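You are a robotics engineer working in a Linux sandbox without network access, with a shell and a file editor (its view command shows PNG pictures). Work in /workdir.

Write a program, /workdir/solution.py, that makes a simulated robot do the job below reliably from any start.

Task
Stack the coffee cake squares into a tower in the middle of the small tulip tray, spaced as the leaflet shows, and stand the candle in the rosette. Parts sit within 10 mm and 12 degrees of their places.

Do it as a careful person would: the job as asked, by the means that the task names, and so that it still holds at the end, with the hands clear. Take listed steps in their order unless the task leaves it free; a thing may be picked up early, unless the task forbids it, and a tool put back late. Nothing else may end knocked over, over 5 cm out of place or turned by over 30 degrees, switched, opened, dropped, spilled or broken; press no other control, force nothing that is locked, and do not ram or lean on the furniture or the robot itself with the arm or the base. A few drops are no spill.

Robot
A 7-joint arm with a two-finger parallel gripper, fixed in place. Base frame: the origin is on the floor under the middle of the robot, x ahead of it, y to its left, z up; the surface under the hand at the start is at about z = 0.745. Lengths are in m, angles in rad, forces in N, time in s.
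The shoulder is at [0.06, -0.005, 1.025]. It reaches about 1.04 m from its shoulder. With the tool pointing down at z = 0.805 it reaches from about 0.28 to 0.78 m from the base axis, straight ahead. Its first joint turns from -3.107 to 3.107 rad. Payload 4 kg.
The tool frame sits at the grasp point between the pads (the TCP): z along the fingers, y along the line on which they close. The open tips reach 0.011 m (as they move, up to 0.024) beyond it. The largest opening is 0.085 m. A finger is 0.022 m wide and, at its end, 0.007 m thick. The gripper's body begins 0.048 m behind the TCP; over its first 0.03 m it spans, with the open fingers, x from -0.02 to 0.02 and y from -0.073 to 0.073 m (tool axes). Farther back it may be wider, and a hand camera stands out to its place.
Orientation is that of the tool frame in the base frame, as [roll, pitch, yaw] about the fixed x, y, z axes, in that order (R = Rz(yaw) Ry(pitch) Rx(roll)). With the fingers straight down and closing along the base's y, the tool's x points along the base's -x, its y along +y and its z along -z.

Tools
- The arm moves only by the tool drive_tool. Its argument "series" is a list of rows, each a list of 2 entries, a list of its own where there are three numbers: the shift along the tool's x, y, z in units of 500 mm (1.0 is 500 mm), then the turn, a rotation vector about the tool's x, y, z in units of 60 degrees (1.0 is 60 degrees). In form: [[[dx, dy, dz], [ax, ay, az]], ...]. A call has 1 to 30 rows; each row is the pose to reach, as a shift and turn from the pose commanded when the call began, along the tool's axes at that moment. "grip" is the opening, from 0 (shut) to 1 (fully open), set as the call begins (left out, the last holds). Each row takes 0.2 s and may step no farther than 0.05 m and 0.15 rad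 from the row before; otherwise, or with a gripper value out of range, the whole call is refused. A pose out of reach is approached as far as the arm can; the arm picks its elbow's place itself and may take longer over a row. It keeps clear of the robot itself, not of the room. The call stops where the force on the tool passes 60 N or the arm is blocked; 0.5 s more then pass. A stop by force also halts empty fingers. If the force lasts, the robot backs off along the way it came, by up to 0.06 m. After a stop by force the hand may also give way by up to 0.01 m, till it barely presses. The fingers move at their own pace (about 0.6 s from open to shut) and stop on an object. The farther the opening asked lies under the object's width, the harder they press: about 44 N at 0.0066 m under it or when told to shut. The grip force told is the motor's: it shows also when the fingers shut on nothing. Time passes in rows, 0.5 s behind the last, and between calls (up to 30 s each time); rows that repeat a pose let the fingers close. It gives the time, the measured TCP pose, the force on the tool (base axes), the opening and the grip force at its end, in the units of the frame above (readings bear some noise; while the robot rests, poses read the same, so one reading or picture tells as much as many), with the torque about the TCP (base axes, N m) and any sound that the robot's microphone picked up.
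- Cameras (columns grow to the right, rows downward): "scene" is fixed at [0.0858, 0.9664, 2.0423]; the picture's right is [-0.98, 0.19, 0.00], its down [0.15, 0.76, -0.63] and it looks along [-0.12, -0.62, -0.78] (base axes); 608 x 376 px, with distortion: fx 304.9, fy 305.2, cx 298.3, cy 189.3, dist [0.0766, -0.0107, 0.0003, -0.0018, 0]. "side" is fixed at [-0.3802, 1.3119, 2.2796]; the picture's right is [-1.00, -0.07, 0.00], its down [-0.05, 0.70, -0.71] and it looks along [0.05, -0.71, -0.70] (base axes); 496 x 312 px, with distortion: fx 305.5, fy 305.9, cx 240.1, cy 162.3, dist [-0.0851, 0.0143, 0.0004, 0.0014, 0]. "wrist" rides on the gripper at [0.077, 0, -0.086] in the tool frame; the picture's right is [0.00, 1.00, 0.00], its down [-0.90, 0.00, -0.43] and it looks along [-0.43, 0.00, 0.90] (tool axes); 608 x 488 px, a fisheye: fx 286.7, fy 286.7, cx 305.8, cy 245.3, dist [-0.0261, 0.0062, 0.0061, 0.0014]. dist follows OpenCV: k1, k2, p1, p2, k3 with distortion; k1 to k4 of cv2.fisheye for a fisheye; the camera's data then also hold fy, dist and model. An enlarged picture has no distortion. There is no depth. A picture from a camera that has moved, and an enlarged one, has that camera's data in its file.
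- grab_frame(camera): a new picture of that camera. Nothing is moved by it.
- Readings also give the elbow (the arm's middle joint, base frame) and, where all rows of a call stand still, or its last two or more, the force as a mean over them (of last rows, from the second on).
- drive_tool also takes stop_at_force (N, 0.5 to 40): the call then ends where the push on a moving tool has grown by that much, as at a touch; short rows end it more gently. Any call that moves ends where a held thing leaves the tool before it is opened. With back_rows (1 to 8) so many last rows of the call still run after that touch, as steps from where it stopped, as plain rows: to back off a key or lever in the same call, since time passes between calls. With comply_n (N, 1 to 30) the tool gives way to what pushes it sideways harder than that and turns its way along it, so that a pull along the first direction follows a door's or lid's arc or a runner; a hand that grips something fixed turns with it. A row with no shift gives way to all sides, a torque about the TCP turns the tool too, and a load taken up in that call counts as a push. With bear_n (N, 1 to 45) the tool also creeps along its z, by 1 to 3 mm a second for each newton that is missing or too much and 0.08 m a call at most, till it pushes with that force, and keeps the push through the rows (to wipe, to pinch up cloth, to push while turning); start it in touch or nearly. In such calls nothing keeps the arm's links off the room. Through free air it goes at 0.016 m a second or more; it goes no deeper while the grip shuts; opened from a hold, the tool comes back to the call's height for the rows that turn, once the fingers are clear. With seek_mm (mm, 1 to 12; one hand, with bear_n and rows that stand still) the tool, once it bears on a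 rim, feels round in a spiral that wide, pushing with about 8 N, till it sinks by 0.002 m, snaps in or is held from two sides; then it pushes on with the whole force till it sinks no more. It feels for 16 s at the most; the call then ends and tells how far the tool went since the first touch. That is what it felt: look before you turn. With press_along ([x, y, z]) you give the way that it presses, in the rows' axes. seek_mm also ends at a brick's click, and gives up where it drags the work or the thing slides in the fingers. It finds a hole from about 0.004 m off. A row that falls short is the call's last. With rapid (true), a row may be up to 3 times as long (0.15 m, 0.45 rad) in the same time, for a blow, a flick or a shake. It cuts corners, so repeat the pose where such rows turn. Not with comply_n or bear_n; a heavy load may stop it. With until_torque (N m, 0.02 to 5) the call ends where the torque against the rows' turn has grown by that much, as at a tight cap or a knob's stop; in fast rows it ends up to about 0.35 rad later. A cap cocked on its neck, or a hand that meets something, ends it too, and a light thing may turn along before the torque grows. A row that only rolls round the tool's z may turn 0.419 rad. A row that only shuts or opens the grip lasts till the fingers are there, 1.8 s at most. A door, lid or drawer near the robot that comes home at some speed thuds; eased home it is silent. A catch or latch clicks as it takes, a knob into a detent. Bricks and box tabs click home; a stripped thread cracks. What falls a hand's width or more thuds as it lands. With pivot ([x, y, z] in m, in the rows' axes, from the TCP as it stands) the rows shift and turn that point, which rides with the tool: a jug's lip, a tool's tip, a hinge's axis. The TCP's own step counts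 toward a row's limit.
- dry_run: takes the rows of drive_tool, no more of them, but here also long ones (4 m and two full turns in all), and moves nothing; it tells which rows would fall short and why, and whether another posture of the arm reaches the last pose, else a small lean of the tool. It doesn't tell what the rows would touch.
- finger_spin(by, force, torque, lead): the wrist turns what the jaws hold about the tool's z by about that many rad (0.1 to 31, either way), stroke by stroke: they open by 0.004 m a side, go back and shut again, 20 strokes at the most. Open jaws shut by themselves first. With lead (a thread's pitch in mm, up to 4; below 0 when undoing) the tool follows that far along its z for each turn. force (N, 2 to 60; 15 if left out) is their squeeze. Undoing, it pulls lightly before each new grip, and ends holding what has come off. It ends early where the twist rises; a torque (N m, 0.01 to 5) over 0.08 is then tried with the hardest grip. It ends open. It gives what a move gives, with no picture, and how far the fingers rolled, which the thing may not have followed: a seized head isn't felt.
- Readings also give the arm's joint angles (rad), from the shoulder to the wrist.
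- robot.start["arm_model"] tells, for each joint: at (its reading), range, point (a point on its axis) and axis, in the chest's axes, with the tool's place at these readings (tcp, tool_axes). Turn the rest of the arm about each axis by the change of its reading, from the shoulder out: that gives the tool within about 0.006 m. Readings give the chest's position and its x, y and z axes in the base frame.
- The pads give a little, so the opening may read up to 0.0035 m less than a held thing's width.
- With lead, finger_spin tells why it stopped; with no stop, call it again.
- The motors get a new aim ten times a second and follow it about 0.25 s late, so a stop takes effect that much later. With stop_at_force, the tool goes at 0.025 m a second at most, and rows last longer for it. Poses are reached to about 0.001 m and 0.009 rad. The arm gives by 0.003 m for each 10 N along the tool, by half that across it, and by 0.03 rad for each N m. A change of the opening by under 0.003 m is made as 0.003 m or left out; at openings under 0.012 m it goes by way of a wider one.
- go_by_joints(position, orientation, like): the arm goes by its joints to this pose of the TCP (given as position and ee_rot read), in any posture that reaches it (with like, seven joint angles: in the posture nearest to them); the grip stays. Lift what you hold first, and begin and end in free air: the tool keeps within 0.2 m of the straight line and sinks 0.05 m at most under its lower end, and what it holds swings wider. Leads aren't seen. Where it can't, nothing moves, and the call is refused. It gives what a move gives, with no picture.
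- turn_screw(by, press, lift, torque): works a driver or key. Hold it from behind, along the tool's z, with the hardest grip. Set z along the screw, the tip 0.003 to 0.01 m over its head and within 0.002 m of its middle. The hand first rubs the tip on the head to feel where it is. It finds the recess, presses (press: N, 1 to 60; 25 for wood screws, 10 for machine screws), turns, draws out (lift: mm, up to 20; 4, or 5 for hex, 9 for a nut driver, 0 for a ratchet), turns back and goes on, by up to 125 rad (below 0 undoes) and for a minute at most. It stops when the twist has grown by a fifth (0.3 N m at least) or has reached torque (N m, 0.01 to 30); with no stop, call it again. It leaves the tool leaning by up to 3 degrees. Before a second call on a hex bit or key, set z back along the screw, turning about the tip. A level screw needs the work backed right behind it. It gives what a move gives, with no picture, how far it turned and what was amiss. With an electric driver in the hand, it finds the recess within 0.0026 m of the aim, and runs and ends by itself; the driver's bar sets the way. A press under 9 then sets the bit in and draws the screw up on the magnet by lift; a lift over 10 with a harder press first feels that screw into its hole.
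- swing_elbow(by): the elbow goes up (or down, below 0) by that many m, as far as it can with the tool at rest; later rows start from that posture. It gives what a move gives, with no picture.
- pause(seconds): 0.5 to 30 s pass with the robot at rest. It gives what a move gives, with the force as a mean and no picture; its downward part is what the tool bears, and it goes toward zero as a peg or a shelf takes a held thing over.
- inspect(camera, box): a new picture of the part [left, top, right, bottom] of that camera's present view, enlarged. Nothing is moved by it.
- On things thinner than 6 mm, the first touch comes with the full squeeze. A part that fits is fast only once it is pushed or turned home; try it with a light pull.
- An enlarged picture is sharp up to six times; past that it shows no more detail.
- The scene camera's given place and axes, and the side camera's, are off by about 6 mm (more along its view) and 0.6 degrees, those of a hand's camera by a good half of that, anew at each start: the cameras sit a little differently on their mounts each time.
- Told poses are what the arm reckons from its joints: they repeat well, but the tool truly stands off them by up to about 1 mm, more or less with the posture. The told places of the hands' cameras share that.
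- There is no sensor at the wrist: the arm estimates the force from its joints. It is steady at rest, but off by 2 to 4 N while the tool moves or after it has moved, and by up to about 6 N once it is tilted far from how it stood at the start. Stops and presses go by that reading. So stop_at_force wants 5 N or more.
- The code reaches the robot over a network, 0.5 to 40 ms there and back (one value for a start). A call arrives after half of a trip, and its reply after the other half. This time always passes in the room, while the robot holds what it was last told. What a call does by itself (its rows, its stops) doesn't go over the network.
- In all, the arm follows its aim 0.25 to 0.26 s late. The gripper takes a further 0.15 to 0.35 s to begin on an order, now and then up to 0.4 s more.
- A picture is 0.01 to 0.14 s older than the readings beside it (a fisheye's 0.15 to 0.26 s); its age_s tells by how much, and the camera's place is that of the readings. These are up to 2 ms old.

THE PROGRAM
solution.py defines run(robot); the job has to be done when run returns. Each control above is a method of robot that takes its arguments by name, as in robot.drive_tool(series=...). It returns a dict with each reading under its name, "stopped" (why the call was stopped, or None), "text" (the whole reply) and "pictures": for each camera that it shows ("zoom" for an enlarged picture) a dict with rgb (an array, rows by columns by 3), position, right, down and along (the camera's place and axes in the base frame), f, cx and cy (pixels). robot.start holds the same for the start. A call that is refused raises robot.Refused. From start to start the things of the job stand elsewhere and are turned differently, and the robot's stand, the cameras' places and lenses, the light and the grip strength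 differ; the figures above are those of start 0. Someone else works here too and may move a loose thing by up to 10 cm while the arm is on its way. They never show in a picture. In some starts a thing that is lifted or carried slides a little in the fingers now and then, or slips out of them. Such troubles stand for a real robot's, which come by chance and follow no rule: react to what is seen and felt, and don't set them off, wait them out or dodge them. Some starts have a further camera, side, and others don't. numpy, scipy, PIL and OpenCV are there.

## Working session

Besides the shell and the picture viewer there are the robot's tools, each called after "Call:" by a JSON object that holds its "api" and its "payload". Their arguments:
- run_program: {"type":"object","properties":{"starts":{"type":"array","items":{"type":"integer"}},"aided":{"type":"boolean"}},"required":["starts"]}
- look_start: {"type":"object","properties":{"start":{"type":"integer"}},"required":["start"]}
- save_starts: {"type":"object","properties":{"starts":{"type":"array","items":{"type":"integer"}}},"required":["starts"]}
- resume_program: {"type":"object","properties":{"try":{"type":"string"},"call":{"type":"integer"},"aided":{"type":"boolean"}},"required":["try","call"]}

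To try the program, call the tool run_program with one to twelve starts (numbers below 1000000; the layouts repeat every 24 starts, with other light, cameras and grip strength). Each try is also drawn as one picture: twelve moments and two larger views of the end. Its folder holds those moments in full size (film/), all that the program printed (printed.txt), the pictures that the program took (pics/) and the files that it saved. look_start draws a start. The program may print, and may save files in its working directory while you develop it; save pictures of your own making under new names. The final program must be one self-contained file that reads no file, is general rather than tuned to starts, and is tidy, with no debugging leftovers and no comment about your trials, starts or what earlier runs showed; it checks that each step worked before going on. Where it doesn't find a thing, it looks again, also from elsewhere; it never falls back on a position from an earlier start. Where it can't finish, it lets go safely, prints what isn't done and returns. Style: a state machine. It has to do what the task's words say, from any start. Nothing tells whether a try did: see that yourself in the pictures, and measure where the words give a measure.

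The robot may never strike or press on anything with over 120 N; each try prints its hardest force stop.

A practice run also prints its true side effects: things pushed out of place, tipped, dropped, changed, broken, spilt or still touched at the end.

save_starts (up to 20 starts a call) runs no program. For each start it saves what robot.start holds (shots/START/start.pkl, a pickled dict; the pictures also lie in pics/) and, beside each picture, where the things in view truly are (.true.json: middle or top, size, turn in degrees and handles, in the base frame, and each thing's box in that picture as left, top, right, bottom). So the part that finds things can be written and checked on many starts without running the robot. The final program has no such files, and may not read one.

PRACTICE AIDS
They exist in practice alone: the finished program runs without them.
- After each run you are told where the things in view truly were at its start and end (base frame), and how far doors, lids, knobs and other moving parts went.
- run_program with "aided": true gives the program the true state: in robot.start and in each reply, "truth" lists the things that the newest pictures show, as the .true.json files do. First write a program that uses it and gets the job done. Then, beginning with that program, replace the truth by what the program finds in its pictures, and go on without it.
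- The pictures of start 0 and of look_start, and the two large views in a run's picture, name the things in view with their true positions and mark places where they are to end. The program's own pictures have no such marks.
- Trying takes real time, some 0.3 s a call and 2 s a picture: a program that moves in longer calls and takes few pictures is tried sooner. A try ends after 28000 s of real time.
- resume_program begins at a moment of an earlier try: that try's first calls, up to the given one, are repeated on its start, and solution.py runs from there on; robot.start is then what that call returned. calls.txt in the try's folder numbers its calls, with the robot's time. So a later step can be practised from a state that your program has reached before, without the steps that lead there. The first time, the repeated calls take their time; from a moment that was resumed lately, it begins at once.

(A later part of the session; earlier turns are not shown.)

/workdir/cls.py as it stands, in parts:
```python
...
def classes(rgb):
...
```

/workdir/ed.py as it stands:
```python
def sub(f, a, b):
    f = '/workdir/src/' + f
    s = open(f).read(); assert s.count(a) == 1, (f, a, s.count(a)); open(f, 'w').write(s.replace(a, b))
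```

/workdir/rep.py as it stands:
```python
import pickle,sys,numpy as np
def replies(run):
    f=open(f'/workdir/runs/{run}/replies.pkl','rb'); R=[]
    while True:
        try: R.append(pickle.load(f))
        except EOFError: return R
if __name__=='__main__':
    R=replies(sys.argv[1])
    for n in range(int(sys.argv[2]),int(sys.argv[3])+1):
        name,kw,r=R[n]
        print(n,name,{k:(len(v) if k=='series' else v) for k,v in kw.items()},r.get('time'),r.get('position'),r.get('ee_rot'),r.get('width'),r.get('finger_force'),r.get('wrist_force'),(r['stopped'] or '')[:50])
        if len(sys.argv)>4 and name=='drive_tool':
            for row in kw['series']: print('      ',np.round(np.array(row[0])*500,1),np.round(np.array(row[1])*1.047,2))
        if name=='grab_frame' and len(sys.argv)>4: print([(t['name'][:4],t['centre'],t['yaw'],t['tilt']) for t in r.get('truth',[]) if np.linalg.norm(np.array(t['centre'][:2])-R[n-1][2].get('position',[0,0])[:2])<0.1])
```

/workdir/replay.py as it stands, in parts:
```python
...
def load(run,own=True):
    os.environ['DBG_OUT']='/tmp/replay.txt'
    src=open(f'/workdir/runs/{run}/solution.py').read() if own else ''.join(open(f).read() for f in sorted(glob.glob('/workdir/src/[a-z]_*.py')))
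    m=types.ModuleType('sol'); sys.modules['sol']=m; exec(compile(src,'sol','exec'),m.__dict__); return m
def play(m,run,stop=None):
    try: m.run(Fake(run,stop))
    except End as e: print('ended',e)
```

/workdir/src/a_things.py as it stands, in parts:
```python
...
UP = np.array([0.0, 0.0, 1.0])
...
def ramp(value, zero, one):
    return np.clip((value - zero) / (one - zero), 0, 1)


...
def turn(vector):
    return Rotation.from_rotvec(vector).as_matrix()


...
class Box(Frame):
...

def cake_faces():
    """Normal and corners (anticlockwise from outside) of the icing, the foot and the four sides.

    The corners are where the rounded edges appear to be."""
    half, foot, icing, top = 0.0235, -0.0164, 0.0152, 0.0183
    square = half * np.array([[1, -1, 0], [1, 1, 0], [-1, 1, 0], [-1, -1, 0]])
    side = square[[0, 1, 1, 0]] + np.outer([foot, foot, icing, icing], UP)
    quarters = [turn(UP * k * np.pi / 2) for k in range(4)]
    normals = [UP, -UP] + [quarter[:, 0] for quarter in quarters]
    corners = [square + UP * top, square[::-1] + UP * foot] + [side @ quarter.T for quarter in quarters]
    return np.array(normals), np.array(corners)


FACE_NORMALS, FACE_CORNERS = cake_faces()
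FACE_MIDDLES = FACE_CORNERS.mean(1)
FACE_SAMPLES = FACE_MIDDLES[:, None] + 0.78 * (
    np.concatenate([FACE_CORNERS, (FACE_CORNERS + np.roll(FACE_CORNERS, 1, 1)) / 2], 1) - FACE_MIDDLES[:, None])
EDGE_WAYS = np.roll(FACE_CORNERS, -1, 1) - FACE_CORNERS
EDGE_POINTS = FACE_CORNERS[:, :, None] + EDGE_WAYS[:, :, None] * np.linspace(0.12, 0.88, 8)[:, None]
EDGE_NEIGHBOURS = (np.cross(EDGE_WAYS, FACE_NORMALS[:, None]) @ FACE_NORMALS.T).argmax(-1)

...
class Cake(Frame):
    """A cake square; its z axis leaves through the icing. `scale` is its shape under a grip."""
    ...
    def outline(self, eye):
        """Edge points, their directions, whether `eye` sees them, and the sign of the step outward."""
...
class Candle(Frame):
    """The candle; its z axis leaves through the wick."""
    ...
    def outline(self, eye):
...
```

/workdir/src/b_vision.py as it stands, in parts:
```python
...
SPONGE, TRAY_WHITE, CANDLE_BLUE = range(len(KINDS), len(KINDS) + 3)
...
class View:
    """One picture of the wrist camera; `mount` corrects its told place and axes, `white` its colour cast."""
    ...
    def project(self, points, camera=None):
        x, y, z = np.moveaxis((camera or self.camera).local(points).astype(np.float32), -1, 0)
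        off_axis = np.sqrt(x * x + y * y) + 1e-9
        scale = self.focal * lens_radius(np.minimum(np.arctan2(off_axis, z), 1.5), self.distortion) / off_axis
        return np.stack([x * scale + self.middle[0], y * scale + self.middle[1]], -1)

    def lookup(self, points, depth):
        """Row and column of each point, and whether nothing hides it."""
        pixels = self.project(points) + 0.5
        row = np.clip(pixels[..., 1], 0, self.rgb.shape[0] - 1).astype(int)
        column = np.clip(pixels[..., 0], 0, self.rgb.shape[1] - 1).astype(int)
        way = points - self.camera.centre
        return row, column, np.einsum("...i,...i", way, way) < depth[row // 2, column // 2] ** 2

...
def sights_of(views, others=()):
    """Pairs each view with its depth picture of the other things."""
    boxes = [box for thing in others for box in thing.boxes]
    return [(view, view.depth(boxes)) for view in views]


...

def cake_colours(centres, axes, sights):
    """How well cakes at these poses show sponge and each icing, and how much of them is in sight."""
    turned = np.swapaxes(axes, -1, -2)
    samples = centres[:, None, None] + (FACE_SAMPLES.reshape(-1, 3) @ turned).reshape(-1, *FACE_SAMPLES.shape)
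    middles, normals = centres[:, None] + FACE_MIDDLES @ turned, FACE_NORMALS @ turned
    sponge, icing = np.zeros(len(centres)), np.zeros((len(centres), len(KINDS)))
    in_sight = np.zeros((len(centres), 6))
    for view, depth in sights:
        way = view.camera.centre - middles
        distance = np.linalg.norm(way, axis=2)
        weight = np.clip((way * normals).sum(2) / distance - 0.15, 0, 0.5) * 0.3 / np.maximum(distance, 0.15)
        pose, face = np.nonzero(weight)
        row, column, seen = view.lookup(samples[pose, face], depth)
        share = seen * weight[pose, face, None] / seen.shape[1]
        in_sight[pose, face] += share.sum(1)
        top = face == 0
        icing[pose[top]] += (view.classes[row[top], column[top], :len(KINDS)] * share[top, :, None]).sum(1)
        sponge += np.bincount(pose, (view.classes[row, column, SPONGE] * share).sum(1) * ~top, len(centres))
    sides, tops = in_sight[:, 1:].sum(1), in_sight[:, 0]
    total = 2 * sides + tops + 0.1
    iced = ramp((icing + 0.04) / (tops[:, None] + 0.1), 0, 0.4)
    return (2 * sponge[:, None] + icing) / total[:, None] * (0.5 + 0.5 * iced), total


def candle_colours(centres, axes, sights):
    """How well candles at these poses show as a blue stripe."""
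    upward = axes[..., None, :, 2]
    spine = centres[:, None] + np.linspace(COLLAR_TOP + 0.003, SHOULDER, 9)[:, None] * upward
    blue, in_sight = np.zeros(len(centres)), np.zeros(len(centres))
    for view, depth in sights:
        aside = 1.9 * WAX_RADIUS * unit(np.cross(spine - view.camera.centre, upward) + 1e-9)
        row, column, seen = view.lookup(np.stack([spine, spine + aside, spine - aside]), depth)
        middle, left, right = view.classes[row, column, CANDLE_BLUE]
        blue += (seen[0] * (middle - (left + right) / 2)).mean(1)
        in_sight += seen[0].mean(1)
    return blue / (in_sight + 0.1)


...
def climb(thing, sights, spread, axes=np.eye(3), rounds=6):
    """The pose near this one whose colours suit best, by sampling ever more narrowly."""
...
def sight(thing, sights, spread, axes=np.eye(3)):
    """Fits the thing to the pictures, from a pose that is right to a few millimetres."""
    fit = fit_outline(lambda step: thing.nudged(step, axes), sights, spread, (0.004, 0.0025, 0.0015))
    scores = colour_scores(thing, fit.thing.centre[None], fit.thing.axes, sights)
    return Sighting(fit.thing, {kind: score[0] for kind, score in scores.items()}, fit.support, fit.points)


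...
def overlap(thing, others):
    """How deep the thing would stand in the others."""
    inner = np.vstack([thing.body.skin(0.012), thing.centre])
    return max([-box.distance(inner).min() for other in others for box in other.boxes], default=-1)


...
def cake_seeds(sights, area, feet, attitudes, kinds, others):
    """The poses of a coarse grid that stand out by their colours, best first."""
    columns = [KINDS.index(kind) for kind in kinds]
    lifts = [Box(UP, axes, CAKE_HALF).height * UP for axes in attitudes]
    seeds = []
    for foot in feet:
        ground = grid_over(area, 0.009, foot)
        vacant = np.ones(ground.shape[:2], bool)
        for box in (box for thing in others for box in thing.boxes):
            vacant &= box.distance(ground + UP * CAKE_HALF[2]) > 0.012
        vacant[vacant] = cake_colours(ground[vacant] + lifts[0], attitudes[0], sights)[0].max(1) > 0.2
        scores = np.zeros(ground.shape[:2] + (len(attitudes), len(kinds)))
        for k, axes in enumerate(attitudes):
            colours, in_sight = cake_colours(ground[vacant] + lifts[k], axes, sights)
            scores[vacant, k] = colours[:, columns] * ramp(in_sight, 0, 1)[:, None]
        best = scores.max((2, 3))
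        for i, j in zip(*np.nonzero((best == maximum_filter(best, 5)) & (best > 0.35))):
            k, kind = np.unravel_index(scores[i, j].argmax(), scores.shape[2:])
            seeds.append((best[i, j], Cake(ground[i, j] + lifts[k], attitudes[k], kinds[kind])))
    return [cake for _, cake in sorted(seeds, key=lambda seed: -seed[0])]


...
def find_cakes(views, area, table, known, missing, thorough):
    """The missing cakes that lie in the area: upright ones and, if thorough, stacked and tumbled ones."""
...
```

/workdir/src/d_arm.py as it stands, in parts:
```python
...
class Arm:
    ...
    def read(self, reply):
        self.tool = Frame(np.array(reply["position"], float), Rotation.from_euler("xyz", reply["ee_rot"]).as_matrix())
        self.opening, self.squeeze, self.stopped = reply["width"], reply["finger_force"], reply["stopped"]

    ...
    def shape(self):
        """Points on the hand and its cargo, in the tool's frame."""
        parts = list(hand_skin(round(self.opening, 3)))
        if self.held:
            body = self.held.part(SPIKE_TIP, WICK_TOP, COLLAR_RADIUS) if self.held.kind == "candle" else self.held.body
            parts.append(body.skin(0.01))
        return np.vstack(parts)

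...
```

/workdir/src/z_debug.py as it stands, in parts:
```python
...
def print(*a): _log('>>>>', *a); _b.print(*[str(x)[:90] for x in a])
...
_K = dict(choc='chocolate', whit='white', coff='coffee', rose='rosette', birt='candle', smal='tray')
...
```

View /workdir/v/a.png

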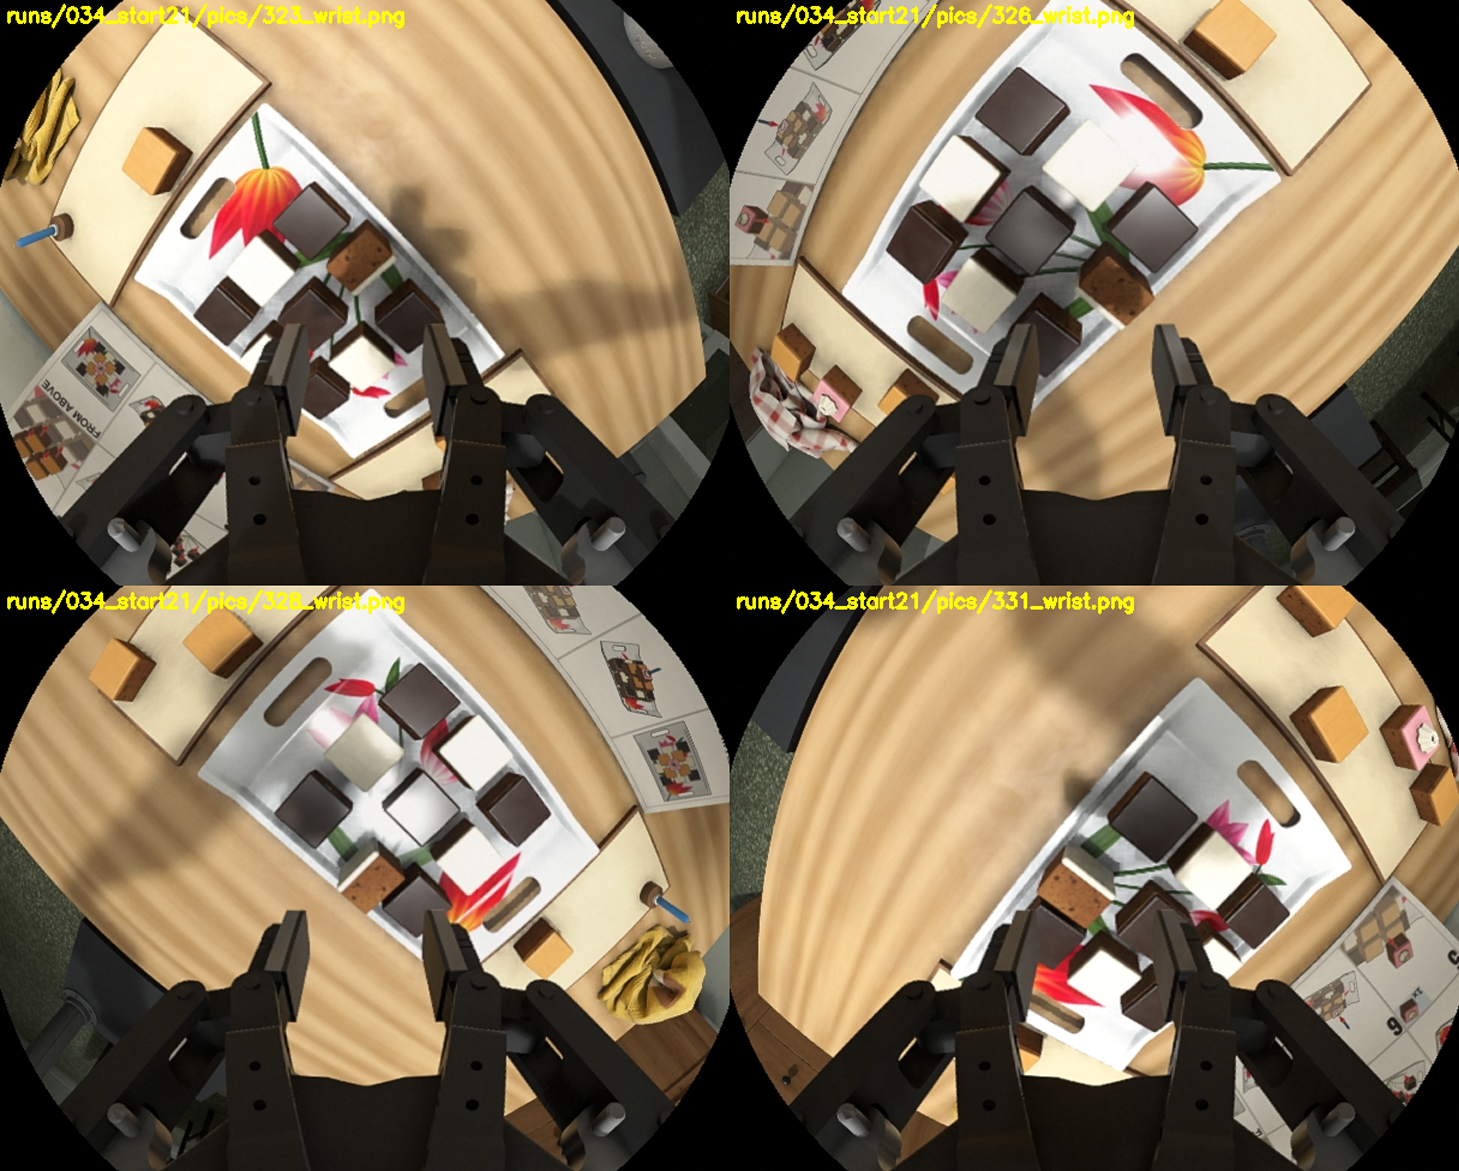

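```bash
cd /workdir; cat > f21.py <<'E'
from replay import *
import sys
np.set_printoptions(precision=3,suppress=True,linewidth=200)
run='034_start21'
m=load(run,own=False)
g=m.find_cakes; calls=[]
def fc(*a):
    calls.append(a); return g(*a)
m.find_cakes=fc
play(m,run,312)
import pickle
def d(t): return '%s %s z%s tilt %.0f'%(t.kind,t.centre,t.axes[:,2],np.degrees(t.tilt))
for views,area,table,known,missing,th in calls[-3:]:
    print('---',dict(missing),th)
    if not +missing: continue
    sights=m.sights_of(views,known)
    true=m.Cake(np.array([.505,-.028,.773]),m.turn(m.UP*np.radians(158))@m.turn([np.pi/2,0,0]),'white')
    for k in range(4):
        t=m.replace(true,axes=m.turn(m.UP*k*np.pi/2)@true.axes)
        s=m.sight(t,sights,m.ANY_TILT); print('true',k,d(s.thing),s.colours,s.support,s.points)
    levels=table+np.array([0.007,0.042,0.076])
    seeds=m.cake_seeds(sights,area,levels,m.UPRIGHT+m.ON_SIDE+m.UPSIDE_DOWN+m.ASLANT,['white'],known)
    for sd in seeds[:8]:
        c=m.climb(sd,sights,m.TUMBLED); s=m.sight(c,sights,m.ANY_TILT)
        print('seed',d(sd),'->',d(s.thing),{k:round(v,2) for k,v in s.colours.items()},round(s.support,2),s.points, 'ov %.4f'%m.overlap(s.thing,known))
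E
time python f21.py
```

```text
approach: the chocolate square is not where it was expected
carry: the white square slipped out of the fingers
ended (313, 'drive_tool')
--- {'white': 1} True
true 0 white [ 0.5 -0.   0.8] z[0.3 1.  0.1] tilt 86 {'chocolate': np.float64(0.6010458302560832), 'white': np.float64(0.6051547201166239), 'coffee': np.float64(0.3565964684789568), 'rosette': np.float64(0.35646387037257626)} 0.46639943740099055 216
true 1 white [ 0.5 -0.   0.8] z[-0.9  0.3  0. ] tilt 89 {'chocolate': np.float64(0.3622651800010225), 'white': np.float64(0.3832084684366803), 'coffee': np.float64(0.3068956794399511), 'rosette': np.float64(0.3068956794399511)} 0.3679399485968471 192
true 2 white [ 0.5 -0.   0.8] z[-0.2 -1.  -0. ] tilt 91 {'chocolate': np.float64(0.565528357282929), 'white': np.float64(0.552235257854242), 'coffee': np.float64(0.5506262384170165), 'rosette': np.float64(0.5537816309720508)} 0.47246720129038283 213
true 3 white [ 0.5 -0.   0.8] z[ 0.9 -0.4 -0. ] tilt 92 {'chocolate': np.float64(0.30104324216257056), 'white': np.float64(0.26125638788952954), 'coffee': np.float64(0.26125638788952954), 'rosette': np.float64(0.26125638788952954)} 0.4373598552633289 183
seed white [ 0.6 -0.2  0.8] z[-0.3  0.6  0.8] tilt 40 -> white [ 0.6 -0.2  0.8] z[-0.5  0.5  0.7] tilt 47 {'chocolate': np.float64(0.01), 'white': np.float64(0.62), 'coffee': np.float64(0.0), 'rosette': np.float64(0.0)} 0.16 141 ov -0.0253
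seed white [ 0.5 -0.2  0.8] z[0.  0.6 0.8] tilt 40 -> white [ 0.5 -0.2  0.8] z[0.  0.4 0.9] tilt 22 {'chocolate': np.float64(0.0), 'white': np.float64(0.87), 'coffee': np.float64(0.0), 'rosette': np.float64(0.0)} 0.11 112 ov -0.0170
seed white [ 0.6 -0.2  0.8] z[-0.3  0.6  0.8] tilt 40 -> white [ 0.6 -0.2  0.8] z[-0.3  0.5  0.8] tilt 38 {'chocolate': np.float64(0.0), 'white': np.float64(0.82), 'coffee': np.float64(0.0), 'rosette': np.float64(0.0)} 0.23 122 ov -0.0052
seed white [ 0.5 -0.2  0.8] z[0.  0.6 0.8] tilt 40 -> white [ 0.5 -0.2  0.8] z[0.  0.4 0.9] tilt 22 {'chocolate': np.float64(0.0), 'white': np.float64(0.89), 'coffee': np.float64(0.0), 'rosette': np.float64(0.0)} 0.32 112 ov -0.0173
seed white [ 0.7 -0.2  0.8] z[-0.6  0.3  0.8] tilt 40 -> white [ 0.7 -0.2  0.8] z[-0.5  0.5  0.7] tilt 49 {'chocolate': np.float64(0.0), 'white': np.float64(0.74), 'coffee': np.float64(0.02), 'rosette': np.float64(0.0)} 0.16 120 ov -0.0584
seed white [0.5 0.2 0.9] z[ 0.  -0.6  0.8] tilt 40 -> white [0.5 0.2 0.8] z[-0.  -0.5  0.9] tilt 31 {'chocolate': np.float64(0.0), 'white': np.float64(0.62), 'coffee': np.float64(0.07), 'rosette': np.float64(0.0)} 0.21 112 ov -0.0318
seed white [ 0.7 -0.2  0.8] z[-0.3  0.6  0.8] tilt 40 -> white [ 0.7 -0.2  0.8] z[-0.4  0.6  0.7] tilt 42 {'chocolate': np.float64(0.0), 'white': np.float64(0.76), 'coffee': np.float64(0.0), 'rosette': np.float64(0.0)} 0.03 115 ov -0.0348
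seed white [ 0.5 -0.2  0.9] z[0.  0.6 0.8] tilt 40 -> white [ 0.5 -0.2  0.8] z[-0.   0.6  0.8] tilt 35 {'chocolate': np.float64(0.0), 'white': np.float64(0.69), 'coffee': np.float64(0.1), 'rosette': np.float64(0.0)} 0.05 100 ov -0.0192
--- {'white': 1} True
true 0 white [ 0.5 -0.   0.8] z[0.2 1.  0. ] tilt 89 {'chocolate': np.float64(0.3982108155725814), 'white': np.float64(0.40425793032778584), 'coffee': np.float64(0.309878862287124), 'rosette': np.float64(0.309878862287124)} 0.580906021654188 156
true 1 white [ 0.5 -0.   0.8] z[-0.9  0.4 -0.1] tilt 94 {'chocolate': np.float64(0.33283071885548826), 'white': np.float64(0.24493809096370014), 'coffee': np.float64(0.2484093675269139), 'rosette': np.float64(0.26574770054536023)} 0.4241514291982073 158
true 2 white [ 0.5 -0.   0.8] z[-0.3 -0.9 -0. ] tilt 90 {'chocolate': np.float64(0.41269299990319647), 'white': np.float64(0.2947333971582264), 'coffee': np.float64(0.29960346929139736), 'rosette': np.float64(0.3028130325142964)} 0.3868391847593612 145
true 3 white [ 0.5 -0.   0.8] z[ 0.9 -0.4 -0. ] tilt 92 {'chocolate': np.float64(0.40145473314081204), 'white': np.float64(0.40145473314081204), 'coffee': np.float64(0.40145473314081204), 'rosette': np.float64(0.40145473314081204)} 0.47019747812724033 135
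seed white [ 0.5 -0.2  0.8] z[-0.3  0.6  0.8] tilt 40 -> white [ 0.5 -0.2  0.8] z[-0.2  0.5  0.8] tilt 35 {'chocolate': np.float64(0.0), 'white': np.float64(0.9), 'coffee': np.float64(0.0), 'rosette': np.float64(0.0)} 0.21 149 ov -0.0316
seed white [ 0.5 -0.2  0.8] z[-0.3  0.6  0.8] tilt 40 -> white [ 0.5 -0.2  0.8] z[-0.2  0.5  0.8] tilt 35 {'chocolate': np.float64(0.0), 'white': np.float64(0.9), 'coffee': np.float64(0.0), 'rosette': np.float64(0.0)} 0.2 154 ov -0.0330
seed white [ 0.6 -0.2  0.8] z[-0.3  0.6  0.8] tilt 40 -> white [ 0.6 -0.2  0.8] z[-0.5  0.5  0.7] tilt 44 {'chocolate': np.float64(0.0), 'white': np.float64(0.87), 'coffee': np.float64(0.0), 'rosette': np.float64(0.0)} 0.11 85 ov 0.0004
seed white [ 0.6 -0.2  0.8] z[-0.3  0.6  0.8] tilt 40 -> white [ 0.6 -0.2  0.8] z[-0.5  0.5  0.7] tilt 49 {'chocolate': np.float64(0.0), 'white': np.float64(0.86), 'coffee': np.float64(0.0), 'rosette': np.float64(0.0)} 0.03 112 ov -0.0120
seed white [ 0.6 -0.2  0.9] z[-0.6  0.3  0.8] tilt 40 -> white [ 0.6 -0.2  0.8] z[-0.6  0.4  0.7] tilt 47 {'chocolate': np.float64(0.02), 'white': np.float64(0.73), 'coffee': np.float64(0.02), 'rosette': np.float64(0.0)} 0.2 128 ov -0.0483
seed white [ 0.5 -0.   0.8] z[ 0. -1.  0.] tilt 90 -> white [ 0.5 -0.   0.8] z[ 0.  -1.  -0.1] tilt 97 {'chocolate': np.float64(0.57), 'white': np.float64(0.57), 'coffee': np.float64(0.57), 'rosette': np.float64(0.57)} 0.56 157 ov -0.0048
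seed white [ 0.5 -0.2  0.9] z[0.  0.6 0.8] tilt 40 -> white [ 0.5 -0.2  0.9] z[-0.3  0.7  0.7] tilt 48 {'chocolate': np.float64(0.02), 'white': np.float64(0.56), 'coffee': np.float64(0.09), 'rosette': np.float64(0.02)} 0.16 133 ov -0.0485
seed white [ 0.6 -0.2  0.8] z[-0.3  0.6  0.8] tilt 40 -> white [ 0.5 -0.2  0.8] z[-0.2  0.4  0.9] tilt 26 {'chocolate': np.float64(0.14), 'white': np.float64(0.56), 'coffee': np.float64(0.42), 'rosette': np.float64(0.14)} 0.31 117 ov -0.0077
--- {'white': 1} True
true 0 white [ 0.5 -0.   0.8] z[ 0.2  1.  -0. ] tilt 91 {'chocolate': np.float64(0.39814953772082073), 'white': np.float64(0.42001381333593013), 'coffee': np.float64(0.25077686646685377), 'rosette': np.float64(0.254592681273813)} 0.5134369584237605 123
true 1 white [ 0.5 -0.   0.8] z[-1.   0.3 -0. ] tilt 91 {'chocolate': np.float64(0.24488172438606057), 'white': np.float64(0.24488172438606057), 'coffee': np.float64(0.24488172438606057), 'rosette': np.float64(0.24488172438606057)} 0.4201402297156358 95
true 2 white [ 0.5 -0.   0.8] z[-0.2 -1.  -0.1] tilt 95 {'chocolate': np.float64(0.3533805130943658), 'white': np.float64(0.3533805130943658), 'coffee': np.float64(0.3533805130943658), 'rosette': np.float64(0.3533805130943658)} 0.5462497118887214 107
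true 3 white [ 0.5 -0.   0.8] z[ 0.9 -0.4 -0. ] tilt 90 {'chocolate': np.float64(0.10913148485499902), 'white': np.float64(0.08370648466116003), 'coffee': np.float64(0.08401263323167844), 'rosette': np.float64(0.08238790345291021)} 0.45168832166326817 109
seed white [ 0.7 -0.2  0.8] z[0.  0.6 0.8] tilt 40 -> white [ 0.7 -0.2  0.8] z[-0.1  0.6  0.8] tilt 38 {'chocolate': np.float64(0.0), 'white': np.float64(0.92), 'coffee': np.float64(0.0), 'rosette': np.float64(0.0)} 0.0 129 ov -0.0429
seed white [ 0.8 -0.   0.8] z[-0.6  0.   0.8] tilt 40 -> white [ 0.8 -0.   0.8] z[-0.5 -0.2  0.8] tilt 32 {'chocolate': np.float64(0.07), 'white': np.float64(0.74), 'coffee': np.float64(0.0), 'rosette': np.float64(0.0)} 0.39 105 ov -0.1407
seed white [ 0.7 -0.2  0.9] z[0.  0.6 0.8] tilt 40 -> white [ 0.7 -0.2  0.8] z[-0.1  0.7  0.7] tilt 42 {'chocolate': np.float64(0.0), 'white': np.float64(0.88), 'coffee': np.float64(0.01), 'rosette': np.float64(0.0)} 0.07 114 ov -0.0604
seed white [0.8 0.1 0.8] z[-0.6 -0.3  0.8] tilt 40 -> white [0.8 0.1 0.8] z[-0.7 -0.2  0.7] tilt 44 {'chocolate': np.float64(0.1), 'white': np.float64(0.79), 'coffee': np.float64(0.0), 'rosette': np.float64(0.0)} 0.45 166 ov -0.1488
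seed white [ 0.8 -0.   0.8] z[-0.6  0.   0.8] tilt 40 -> white [ 0.8 -0.   0.8] z[-0.6 -0.1  0.8] tilt 37 {'chocolate': np.float64(0.08), 'white': np.float64(0.79), 'coffee': np.float64(0.0), 'rosette': np.float64(0.0)} 0.21 116 ov -0.1455
seed white [ 0.8 -0.1  0.8] z[-0.6  0.3  0.8] tilt 40 -> white [ 0.9 -0.1  0.8] z[-0.6  0.2  0.7] tilt 43 {'chocolate': np.float64(0.17), 'white': np.float64(0.84), 'coffee': np.float64(0.0), 'rosette': np.float64(0.0)} 0.22 137 ov -0.1545
seed white [ 0.8 -0.1  0.8] z[-0.6  0.3  0.8] tilt 40 -> white [ 0.8 -0.1  0.8] z[-0.5  0.4  0.8] tilt 39 {'chocolate': np.float64(0.29), 'white': np.float64(0.78), 'coffee': np.float64(0.03), 'rosette': np.float64(0.03)} 0.33 139 ov -0.1320
seed white [ 0.8 -0.1  0.9] z[-0.6  0.3  0.8] tilt 40 -> white [ 0.8 -0.1  0.8] z[-0.8  0.2  0.6] tilt 51 {'chocolate': np.float64(0.15), 'white': np.float64(0.77), 'coffee': np.float64(0.0), 'rosette': np.float64(0.0)} 0.31 137 ov -0.1525
real	0m27.219s
user	0m27.040s
sys	0m0.344s
```

```bash
cd /workdir; cat > ov.py <<'E'
import cv2,numpy as np
def overlay(m,thing,sights,S=4,R=55):
    out=[]
    for v,dep in sights:
        P,W,sh,sg=thing.outline(v.camera.centre); seen=v.lookup(P,dep)[2]
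        c=v.project(thing.centre[None])[0]; M=np.float32([[S,0,S*(R-c[0])],[0,S,S*(R-c[1])]])
        img=cv2.warpAffine(np.clip(255*(v.rgb/255)**0.7,0,255).astype(np.uint8)[:,:,::-1].copy(),M,(2*R*S,2*R*S),flags=cv2.INTER_CUBIC)
        for p,a,b in zip(v.project(P),sh,seen):
            if a: cv2.circle(img,tuple(int(round(x)) for x in M@np.r_[p,1]),2,(0,255,0) if b else (0,0,255),-1)
        out.append(img)
    return np.hstack(out)
E
cat > f21.py <<'E'
from replay import *
from ov import overlay
run='034_start21'
m=load(run,own=False)
np.set_printoptions(precision=3,suppress=True,linewidth=200)
g=m.find_cakes; calls=[]
def fc(*a):
    calls.append(a); return g(*a)
m.find_cakes=fc
play(m,run,312)
def d(t): return '%s %s z%s tilt %.0f'%(t.kind,t.centre,t.axes[:,2],np.degrees(t.tilt))
rows=[]
for views,area,table,known,missing,th in calls[-3:]:
    sights=m.sights_of(views,known)
    for a in (158,-158+360,-22,-8,0):
        true=m.Cake(np.array([.506,-.028,.772]),m.turn(m.UP*np.radians(a%90-90+180))@m.turn([np.pi/2,0,0]),'white')
        s=m.sight(true,sights,m.ANY_TILT); print(a,d(s.thing),s.colour,s.support,s.points)
    true=m.Cake(np.array([.506,-.028,.772]),m.turn(m.UP*np.radians(158))@m.turn([np.pi/2,0,0]),'white')
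    rows.append(overlay(m,true,sights,3))
cv2.imwrite('v/a.png',np.vstack(rows))
E
time python f21.py
```

```text
approach: the chocolate square is not where it was expected
carry: the white square slipped out of the fingers
ended (313, 'drive_tool')
158 white [ 0.505 -0.027  0.77 ] z[0.281 0.956 0.085] tilt 85 0.5851349525262123 0.4896798188577996 216
202 white [ 0.506 -0.028  0.772] z[ 0.906  0.423 -0.026] tilt 91 0.4015854035225802 0.40647514387987743 207
-22 white [ 0.505 -0.027  0.77 ] z[0.281 0.956 0.085] tilt 85 0.5851349525262123 0.4896798188577996 216
-8 white [ 0.505 -0.03   0.772] z[0.008 1.    0.029] tilt 88 0.673186063959274 0.9630734500819133 224
0 white [ 0.505 -0.027  0.773] z[ 0.997 -0.073 -0.012] tilt 91 0.3798624653220436 0.48988483290910495 216
158 white [ 0.503 -0.029  0.778] z[0.157 0.987 0.017] tilt 89 0.4045720973662616 0.5953837537410328 156
202 white [ 0.507 -0.031  0.766] z[ 0.888  0.456 -0.053] tilt 93 0.48170114881883813 0.45337253606904765 126
-22 white [ 0.503 -0.029  0.778] z[0.157 0.987 0.017] tilt 89 0.4045720973662616 0.5953837537410328 156
-8 white [ 0.506 -0.03   0.771] z[-0.002  1.     0.025] tilt 89 0.5146285726592889 0.9626700588310806 156
0 white [ 0.505 -0.026  0.777] z[ 1.    -0.011  0.018] tilt 89 0.4920217716550738 0.36619538989154093 135
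158 white [ 0.505 -0.031  0.772] z[ 0.236  0.971 -0.041] tilt 92 0.35509674986041645 0.5815275588175588 112
202 white [ 0.505 -0.027  0.772] z[0.954 0.298 0.021] tilt 89 0.2300889522019285 0.4709867482291697 141
-22 white [ 0.505 -0.031  0.772] z[ 0.236  0.971 -0.041] tilt 92 0.35509674986041645 0.5815275588175588 112
-8 white [ 0.504 -0.03   0.771] z[0.017 0.999 0.028] tilt 88 0.3490299002966463 0.9286550778873081 127
0 white [ 0.509 -0.026  0.774] z[ 0.997 -0.032  0.064] tilt 86 0.20586887009001206 0.5469052473151353 136
real	0m26.891s
user	0m26.721s
sys	0m0.317s
```

View /workdir/v/a.png

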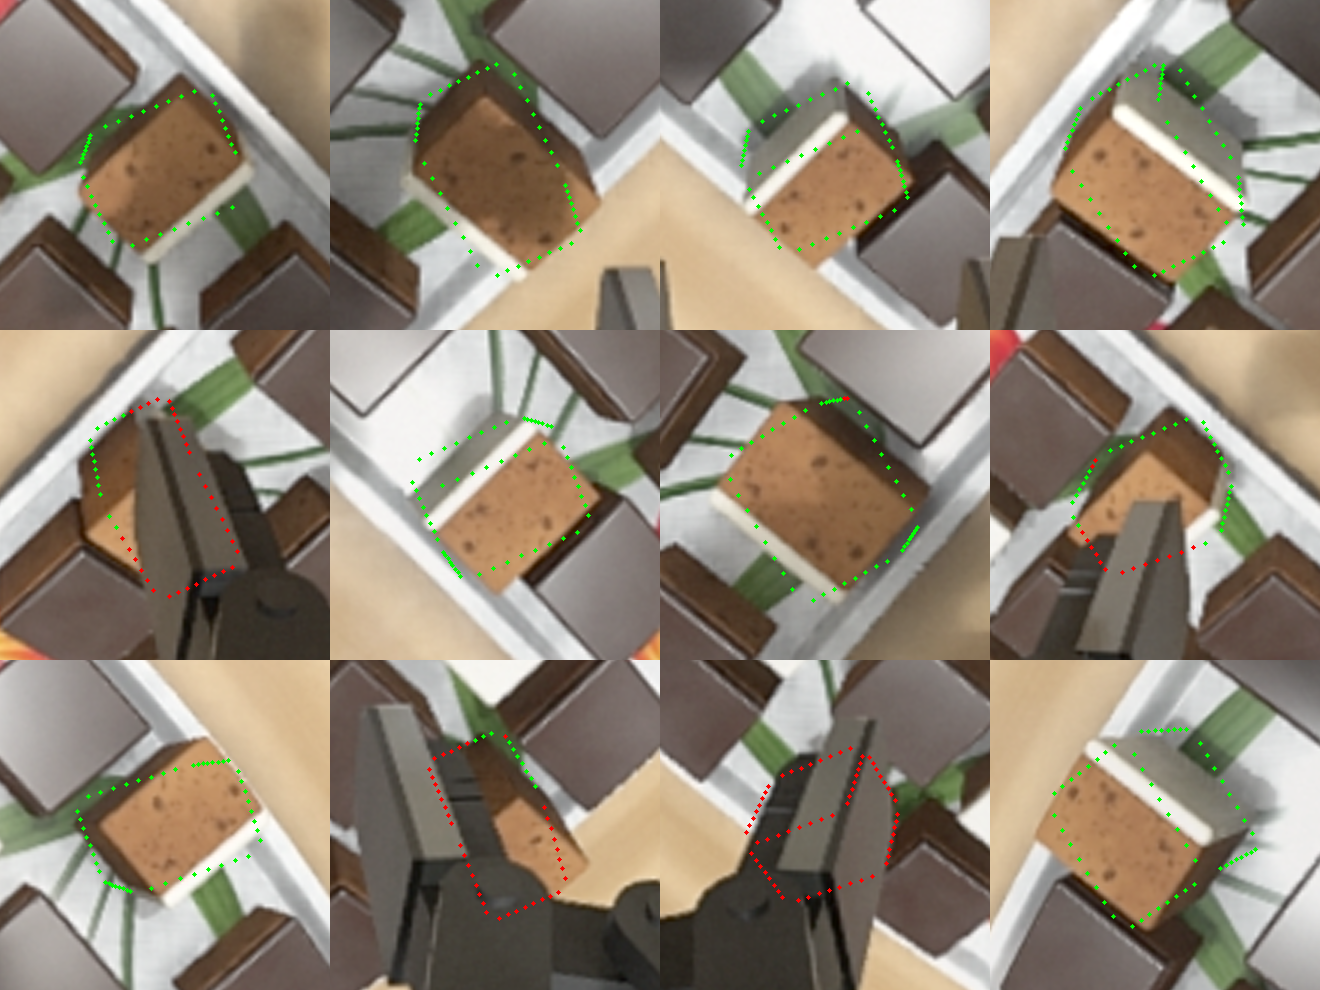

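```bash
cd /workdir; mkdir -p cases; cat > mkcases.py <<'E'
"""mkcases.py RUN...: stores the thorough searches of these runs in which a cake is missing."""
from replay import *
import replay,pickle,sys
def plain(t): return (t.kind,t.centre,t.axes)
for run in sys.argv[1:]:
    m=load(run,own=True); cases=[]
    init=m.View.__init__
    def vi(s,picture,hand,mount,white=np.ones(3,np.float32)):
        s.raw=(picture,[(b.centre,b.axes,b.half) for b in hand],mount,white); s.truth=m._R.truth
        init(s,picture,hand,mount,*([white] if init.__code__.co_argcount==5 else []))
    m.View.__init__=vi
    g=m.find_cakes
    def fc(views,area,table,known,missing,thorough):
        r=g(views,area,table,known,missing,thorough)
        if thorough and any(missing[k] for k in m.KINDS):
            T={}
            for v in views:
                for t in v.truth: T[t['name'],tuple(np.round(t['centre'],2))]=t
            cases.append(dict(run=run,n=m._R.n,views=[v.raw for v in views],area=area,table=table,known=[plain(t) for t in known],missing=dict(missing),truth=list(T.values()),found=[plain(t) for t in r]))
        return r
    m.find_cakes=fc
    try: play(m,run)
    except Exception as e: print('ERR',repr(e))
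    print(run,len(cases),flush=True)
    if cases: pickle.dump(cases,open(f'cases/{run}.pkl','wb'))
E
grep -l "slipped" runs/*/out.txt; nproc
```

```text
runs/019_start12/out.txt
runs/033_start2000/out.txt
runs/033_start2003/out.txt
runs/033_start2100/out.txt
runs/034_start21/out.txt
2
```

```bash
cd /workdir; (python mkcases.py 034_start21 019_start12 > /tmp/a.txt 2>&1 &  python mkcases.py 033_start2000 033_start2003 > /tmp/b.txt 2>&1; wait); cat /tmp/a.txt /tmp/b.txt; du -sh cases; grep -c "left the tool" runs/0[23]*/out.txt | tr '\n' ' '
```

```text
approach: the chocolate square is not where it was expected
carry: the white square slipped out of the fingers
Not done: white in layer 1, coffee in layer 2, coffee in layer 2, coffee in layer 2, coffe
034_start21 10
ERR TypeError("fc() missing 1 required positional argument: 'thorough'")
019_start12 0
carry: the chocolate square slipped out of the fingers
carry: the white square slipped out of the fingers
carry: the rosette square slipped out of the fingers
lower: the arm was stopped (stopped in row 2: the force on the tool changed by as much as 
Done: the tower stands and the candle is in the rosette.
033_start2000 3
carry: the chocolate square slipped out of the fingers
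carry: the coffee square slipped out of the fingers
carry: the rosette square slipped out of the fingers
Done: the tower stands and the candle is in the rosette.
033_start2003 3
55M	cases
runs/021_start4/out.txt:0 runs/022_start4/out.txt:0 runs/023_start1/out.txt:7 runs/023_start12/out.txt:6 runs/023_start2/out.txt:6 runs/023_start3/out.txt:3 runs/023_start5/out.txt:5 runs/023_start6/out.txt:3 runs/024_start4/out.txt:0 runs/026_start11/out.txt:2 runs/026_start13/out.txt:14 runs/026_start14/out.txt:1 runs/026_start7/out.txt:3 runs/026_start8/out.txt:2 runs/026_start9/out.txt:0 runs/027_start13/out.txt:0 runs/027_start16/out.txt:2 runs/027_start17/out.txt:2 runs/027_start18/out.txt:0 runs/027_start19/out.txt:5 runs/027_start20/out.txt:0 runs/032_start1011/out.txt:10 runs/032_start1026/out.txt:4 runs/032_start1041/out.txt:0 runs/032_start20/out.txt:2 runs/033_start2000/out.txt:4 runs/033_start2003/out.txt:5 runs/033_start2100/out.txt:7 runs/033_start2200/out.txt:4 runs/034_start112/out.txt:3 runs/034_start21/out.txt:2 runs/034_start22/out.txt:5 runs/034_start23/out.txt:2 
```

```bash
cd /workdir; cp -r src src_bak2; cat > cs.py <<'E'
"""cs.py [-v] [name...]: the current find_cakes on the stored cases."""
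from replay import load
import sys,glob,pickle,numpy as np,time,collections,cv2
m=load(None,own=False)
np.set_printoptions(precision=1,suppress=True,linewidth=200)
def thing(k,c,a): return m.Candle(c,a) if k=='candle' else m.Cake(c,a,k)
def build(c):
    views=[m.View(p,[m.Box(*b) for b in h],mt,w) for p,h,mt,w in c['views']]
    known=[thing(*t) for t in c['known']]
    lost=[]
    for t in c['truth']:
        k=m._K.get(t['name'][:4]); p=np.array(t['centre'])
        if k in m.KINDS and c['missing'].get(k) and (c['area'][0]<p[:2]).all() and (p[:2]<c['area'][1]).all() and not any(o.kind==k and np.linalg.norm(o.centre-p)<.016 for o in known): lost.append((k,p,t['tilt']))
    return views,known,lost
def cases(names):
    for f in sorted(glob.glob('cases/*.pkl')):
        if names and not any(n in f for n in names): continue
        for c in pickle.load(open(f,'rb')): yield c
def mid(t): return t.out(m.UP*.007*(t.kind=='rosette'))
if __name__=='__main__':
    verbose='-v' in sys.argv; tally=collections.Counter()
    for c in cases([a for a in sys.argv[1:] if a[0]!='-']):
        views,known,lost=build(c); t0=time.time()
        found=m.find_cakes(views,c['area'],c['table'],known,collections.Counter(c['missing']),True); dt=time.time()-t0
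        for k,p,tilt in lost:
            f=min((t for t in found if t.kind==k),key=lambda t:np.linalg.norm(mid(t)-p),default=None)
            ok=f is not None and np.linalg.norm(mid(f)-p)<.006 and abs(np.degrees(f.tilt)-tilt)<8
            tally['ok' if ok else 'wrong' if f else 'missed']+=1
            if f: found.remove(f); s=m.sight(f,m.sights_of(views,known),m.FLAT)
            if verbose or not ok: print(c['run'],c['n'],k[:5],p*1e3,'tilt',tilt,*(['err',(mid(f)-p)*1e3,'t%.0f c%.2f/%.2f s%.2f n%d'%(np.degrees(f.tilt),s.colour,max(v for q,v in s.colours.items() if q!=k),s.support,s.points)] if f else ['MISSED']),'%.1fs'%dt,flush=True)
        for f in found: tally['false']+=1; print(c['run'],c['n'],'FALSE',f.kind,f.centre*1e3,np.degrees(f.tilt))
    print(dict(tally))
E
time python cs.py -v
```

```text
033_start2000 115 choco [ 553. -201.  767.] tilt 0 err [-0.7  0.3 -1.1] t0 c0.83/0.18 s0.98 n192 0.2s
033_start2000 274 white [ 577. -250.  782.] tilt 30 err [-0.4  0.5 -0.5] t29 c0.95/0.47 s0.93 n232 0.3s
033_start2000 479 roset [631.   3. 773.] tilt 90 err [ 0.4 -2.2 -0.5] t90 c0.62/0.54 s0.93 n180 1.5s
033_start2003 141 choco [650.   9. 767.] tilt 0 err [ 0.   0.7 -1.4] t0 c0.73/0.16 s0.99 n192 0.2s
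033_start2003 310 coffe [623. -88. 803.] tilt 0 err [-0.3  0.  -0.9] t0 c0.75/0.12 s0.95 n249 0.4s
033_start2003 430 roset [630. 177. 780.] tilt 0 err [-0.1 -0.2 -2.4] t0 c0.91/0.12 s0.94 n224 0.2s
034_start21 156 choco [ 678. -281.  773.] tilt 0 err [ 1.1 -0.9 -1.8] t0 c0.86/0.35 s1.00 n176 0.2s
034_start21 292 white [505. -28. 773.] tilt 90 MISSED 4.5s
034_start21 301 white [505. -28. 773.] tilt 90 MISSED 3.2s
034_start21 311 white [505. -28. 773.] tilt 90 MISSED 5.8s
{'ok': 7, 'missed': 3}
real	0m42.411s
user	0m42.344s
sys	0m0.219s
```

```bash
cd /workdir; python - <<'E'
from ed import sub
sub('a_things.py','''def cake_faces():
    """Normal and corners (anticlockwise from outside) of the icing, the foot and the four sides.

    The corners are where the rounded edges appear to be."""
    half, foot, icing, top = 0.0235, -0.0164, 0.0152, 0.0183
    square = half * np.array([[1, -1, 0], [1, 1, 0], [-1, 1, 0], [-1, -1, 0]])
    side = square[[0, 1, 1, 0]] + np.outer([foot, foot, icing, icing], UP)
    quarters = [turn(UP * k * np.pi / 2) for k in range(4)]
    normals = [UP, -UP] + [quarter[:, 0] for quarter in quarters]
    corners = [square + UP * top, square[::-1] + UP * foot] + [side @ quarter.T for quarter in quarters]
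    return np.array(normals), np.array(corners)


FACE_NORMALS, FACE_CORNERS = cake_faces()
FACE_MIDDLES = FACE_CORNERS.mean(1)
FACE_SAMPLES = FACE_MIDDLES[:, None] + 0.78 * (
    np.concatenate([FACE_CORNERS, (FACE_CORNERS + np.roll(FACE_CORNERS, 1, 1)) / 2], 1) - FACE_MIDDLES[:, None])
''','''def cake_faces():
    """Normal and corners (anticlockwise from outside) of the icing, the foot and the four sides, and
    points on the strip of icing that tops each side. The corners are where the rounded edges appear to be."""
    half, foot, icing, top = 0.0235, -0.0164, 0.0152, 0.0183
    square = half * np.array([[1, -1, 0], [1, 1, 0], [-1, 1, 0], [-1, -1, 0]])
    side = square[[0, 1, 1, 0]] + np.outer([foot, foot, icing, icing], UP)
    strip = np.linspace([half, -0.75 * half, (icing + top) / 2], [half, 0.75 * half, (icing + top) / 2], 8)
    quarters = [turn(UP * k * np.pi / 2) for k in range(4)]
    normals = [UP, -UP] + [quarter[:, 0] for quarter in quarters]
    corners = [square + UP * top, square[::-1] + UP * foot] + [side @ quarter.T for quarter in quarters]
    return np.array(normals), np.array(corners), np.array([strip @ quarter.T for quarter in quarters])


FACE_NORMALS, FACE_CORNERS, ICING_STRIPS = cake_faces()
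FACE_MIDDLES = FACE_CORNERS.mean(1)
FACE_SAMPLES = FACE_MIDDLES[:, None] + 0.78 * (
    np.concatenate([FACE_CORNERS, (FACE_CORNERS + np.roll(FACE_CORNERS, 1, 1)) / 2], 1) - FACE_MIDDLES[:, None])
PATCHES, PATCH_NORMALS = np.vstack([FACE_SAMPLES, ICING_STRIPS]), np.vstack([FACE_NORMALS, FACE_NORMALS[2:]])
PATCH_ICED = np.array([True] + [False] * 5 + [True] * 4)
''')
s=open('src/b_vision.py').read()
a=s.index('def cake_colours'); b=s.index('def candle_colours')
s=s[:a]+'''def cake_colours(centres, axes, sights):
    """How well cakes at these poses show sponge and each icing, and how much of their sponge is in sight.

    Icing shows its colour where it faces up, so on a tumbled cake its strip counts for more than its face."""
    turned = np.broadcast_to(np.swapaxes(axes, -1, -2), (len(centres), 3, 3))
    middles, normals = centres[:, None] + PATCHES.mean(1) @ turned, PATCH_NORMALS @ turned
    worth = np.c_[ramp(normals[:, 0, 2], -0.3, 0.6), np.ones((len(centres), 5)),
                  0.3 * ramp(normals[:, 6:, 2], 0.4, 0.8)]
    in_sight, matches = np.zeros(worth.shape), np.zeros(worth.shape + (SPONGE + 1,))
    for view, depth in sights:
        way = view.camera.centre - middles
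        distance = np.linalg.norm(way, axis=2)
        weight = worth * np.clip((way * normals).sum(2) / distance - 0.15, 0, 0.5) * 0.3 / np.maximum(distance, 0.15)
        pose, patch = np.nonzero(weight)
        row, column, seen = view.lookup(centres[pose, None] + PATCHES[patch] @ turned[pose], depth)
        share = seen * weight[pose, patch, None] / seen.shape[1]
        in_sight[pose, patch] += share.sum(1)
        matches[pose, patch] += np.einsum("psk,ps->pk", view.classes[row, column, :SPONGE + 1], share)
    sponge, sides = matches[:, ~PATCH_ICED, SPONGE:].sum(1), in_sight[:, ~PATCH_ICED, None].sum(1)
    icing, tops = matches[:, PATCH_ICED, :SPONGE].sum(1), in_sight[:, PATCH_ICED, None].sum(1)
    iced = ramp((icing + 0.04) / (tops + 0.1), 0, 0.4)
    return (2 * sponge + icing) / (2 * sides + tops + 0.1) * (0.5 + 0.5 * iced), sides


'''+s[b:]
s=s.replace('''            colours, in_sight = cake_colours(ground[vacant] + lifts[k], axes, sights)
            scores[vacant, k] = colours[:, columns] * ramp(in_sight, 0, 1)[:, None]
''','''            colours, sides = cake_colours(ground[vacant] + lifts[k], axes, sights)
            scores[vacant, k] = colours[:, columns] * ramp(sides, 0, 0.3)
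''')
open('src/b_vision.py','w').write(s)
E
time python cs.py -v
```

```text
033_start2000 115 choco [ 553. -201.  767.] tilt 0 err [-0.7  0.3 -1.1] t0 c0.83/0.18 s0.98 n192 0.2s
033_start2000 274 white [ 577. -250.  782.] tilt 30 err [-0.4  0.5 -0.5] t29 c0.95/0.47 s0.93 n232 0.3s
033_start2000 479 roset [631.   3. 773.] tilt 90 err [ 0.4 -2.2 -0.5] t90 c0.67/0.31 s0.92 n180 2.2s
033_start2003 141 choco [650.   9. 767.] tilt 0 err [ 0.   0.7 -1.4] t0 c0.73/0.16 s0.99 n192 0.2s
033_start2003 310 coffe [623. -88. 803.] tilt 0 err [-0.3  0.  -0.9] t0 c0.75/0.12 s0.95 n249 0.5s
033_start2003 430 roset [630. 177. 780.] tilt 0 err [-0.1 -0.2 -2.4] t0 c0.91/0.12 s0.94 n224 0.2s
034_start21 156 choco [ 678. -281.  773.] tilt 0 err [ 1.1 -0.9 -1.8] t0 c0.86/0.35 s1.00 n176 0.2s
034_start21 292 white [505. -28. 773.] tilt 90 MISSED 5.0s
034_start21 301 white [505. -28. 773.] tilt 90 err [ 1.2 -2.5 -1.4] t90 c0.51/0.31 s0.95 n156 3.3s
034_start21 311 white [505. -28. 773.] tilt 90 MISSED 6.6s
{'ok': 8, 'missed': 2}
real	0m53.662s
user	0m53.358s
sys	0m0.237s
```

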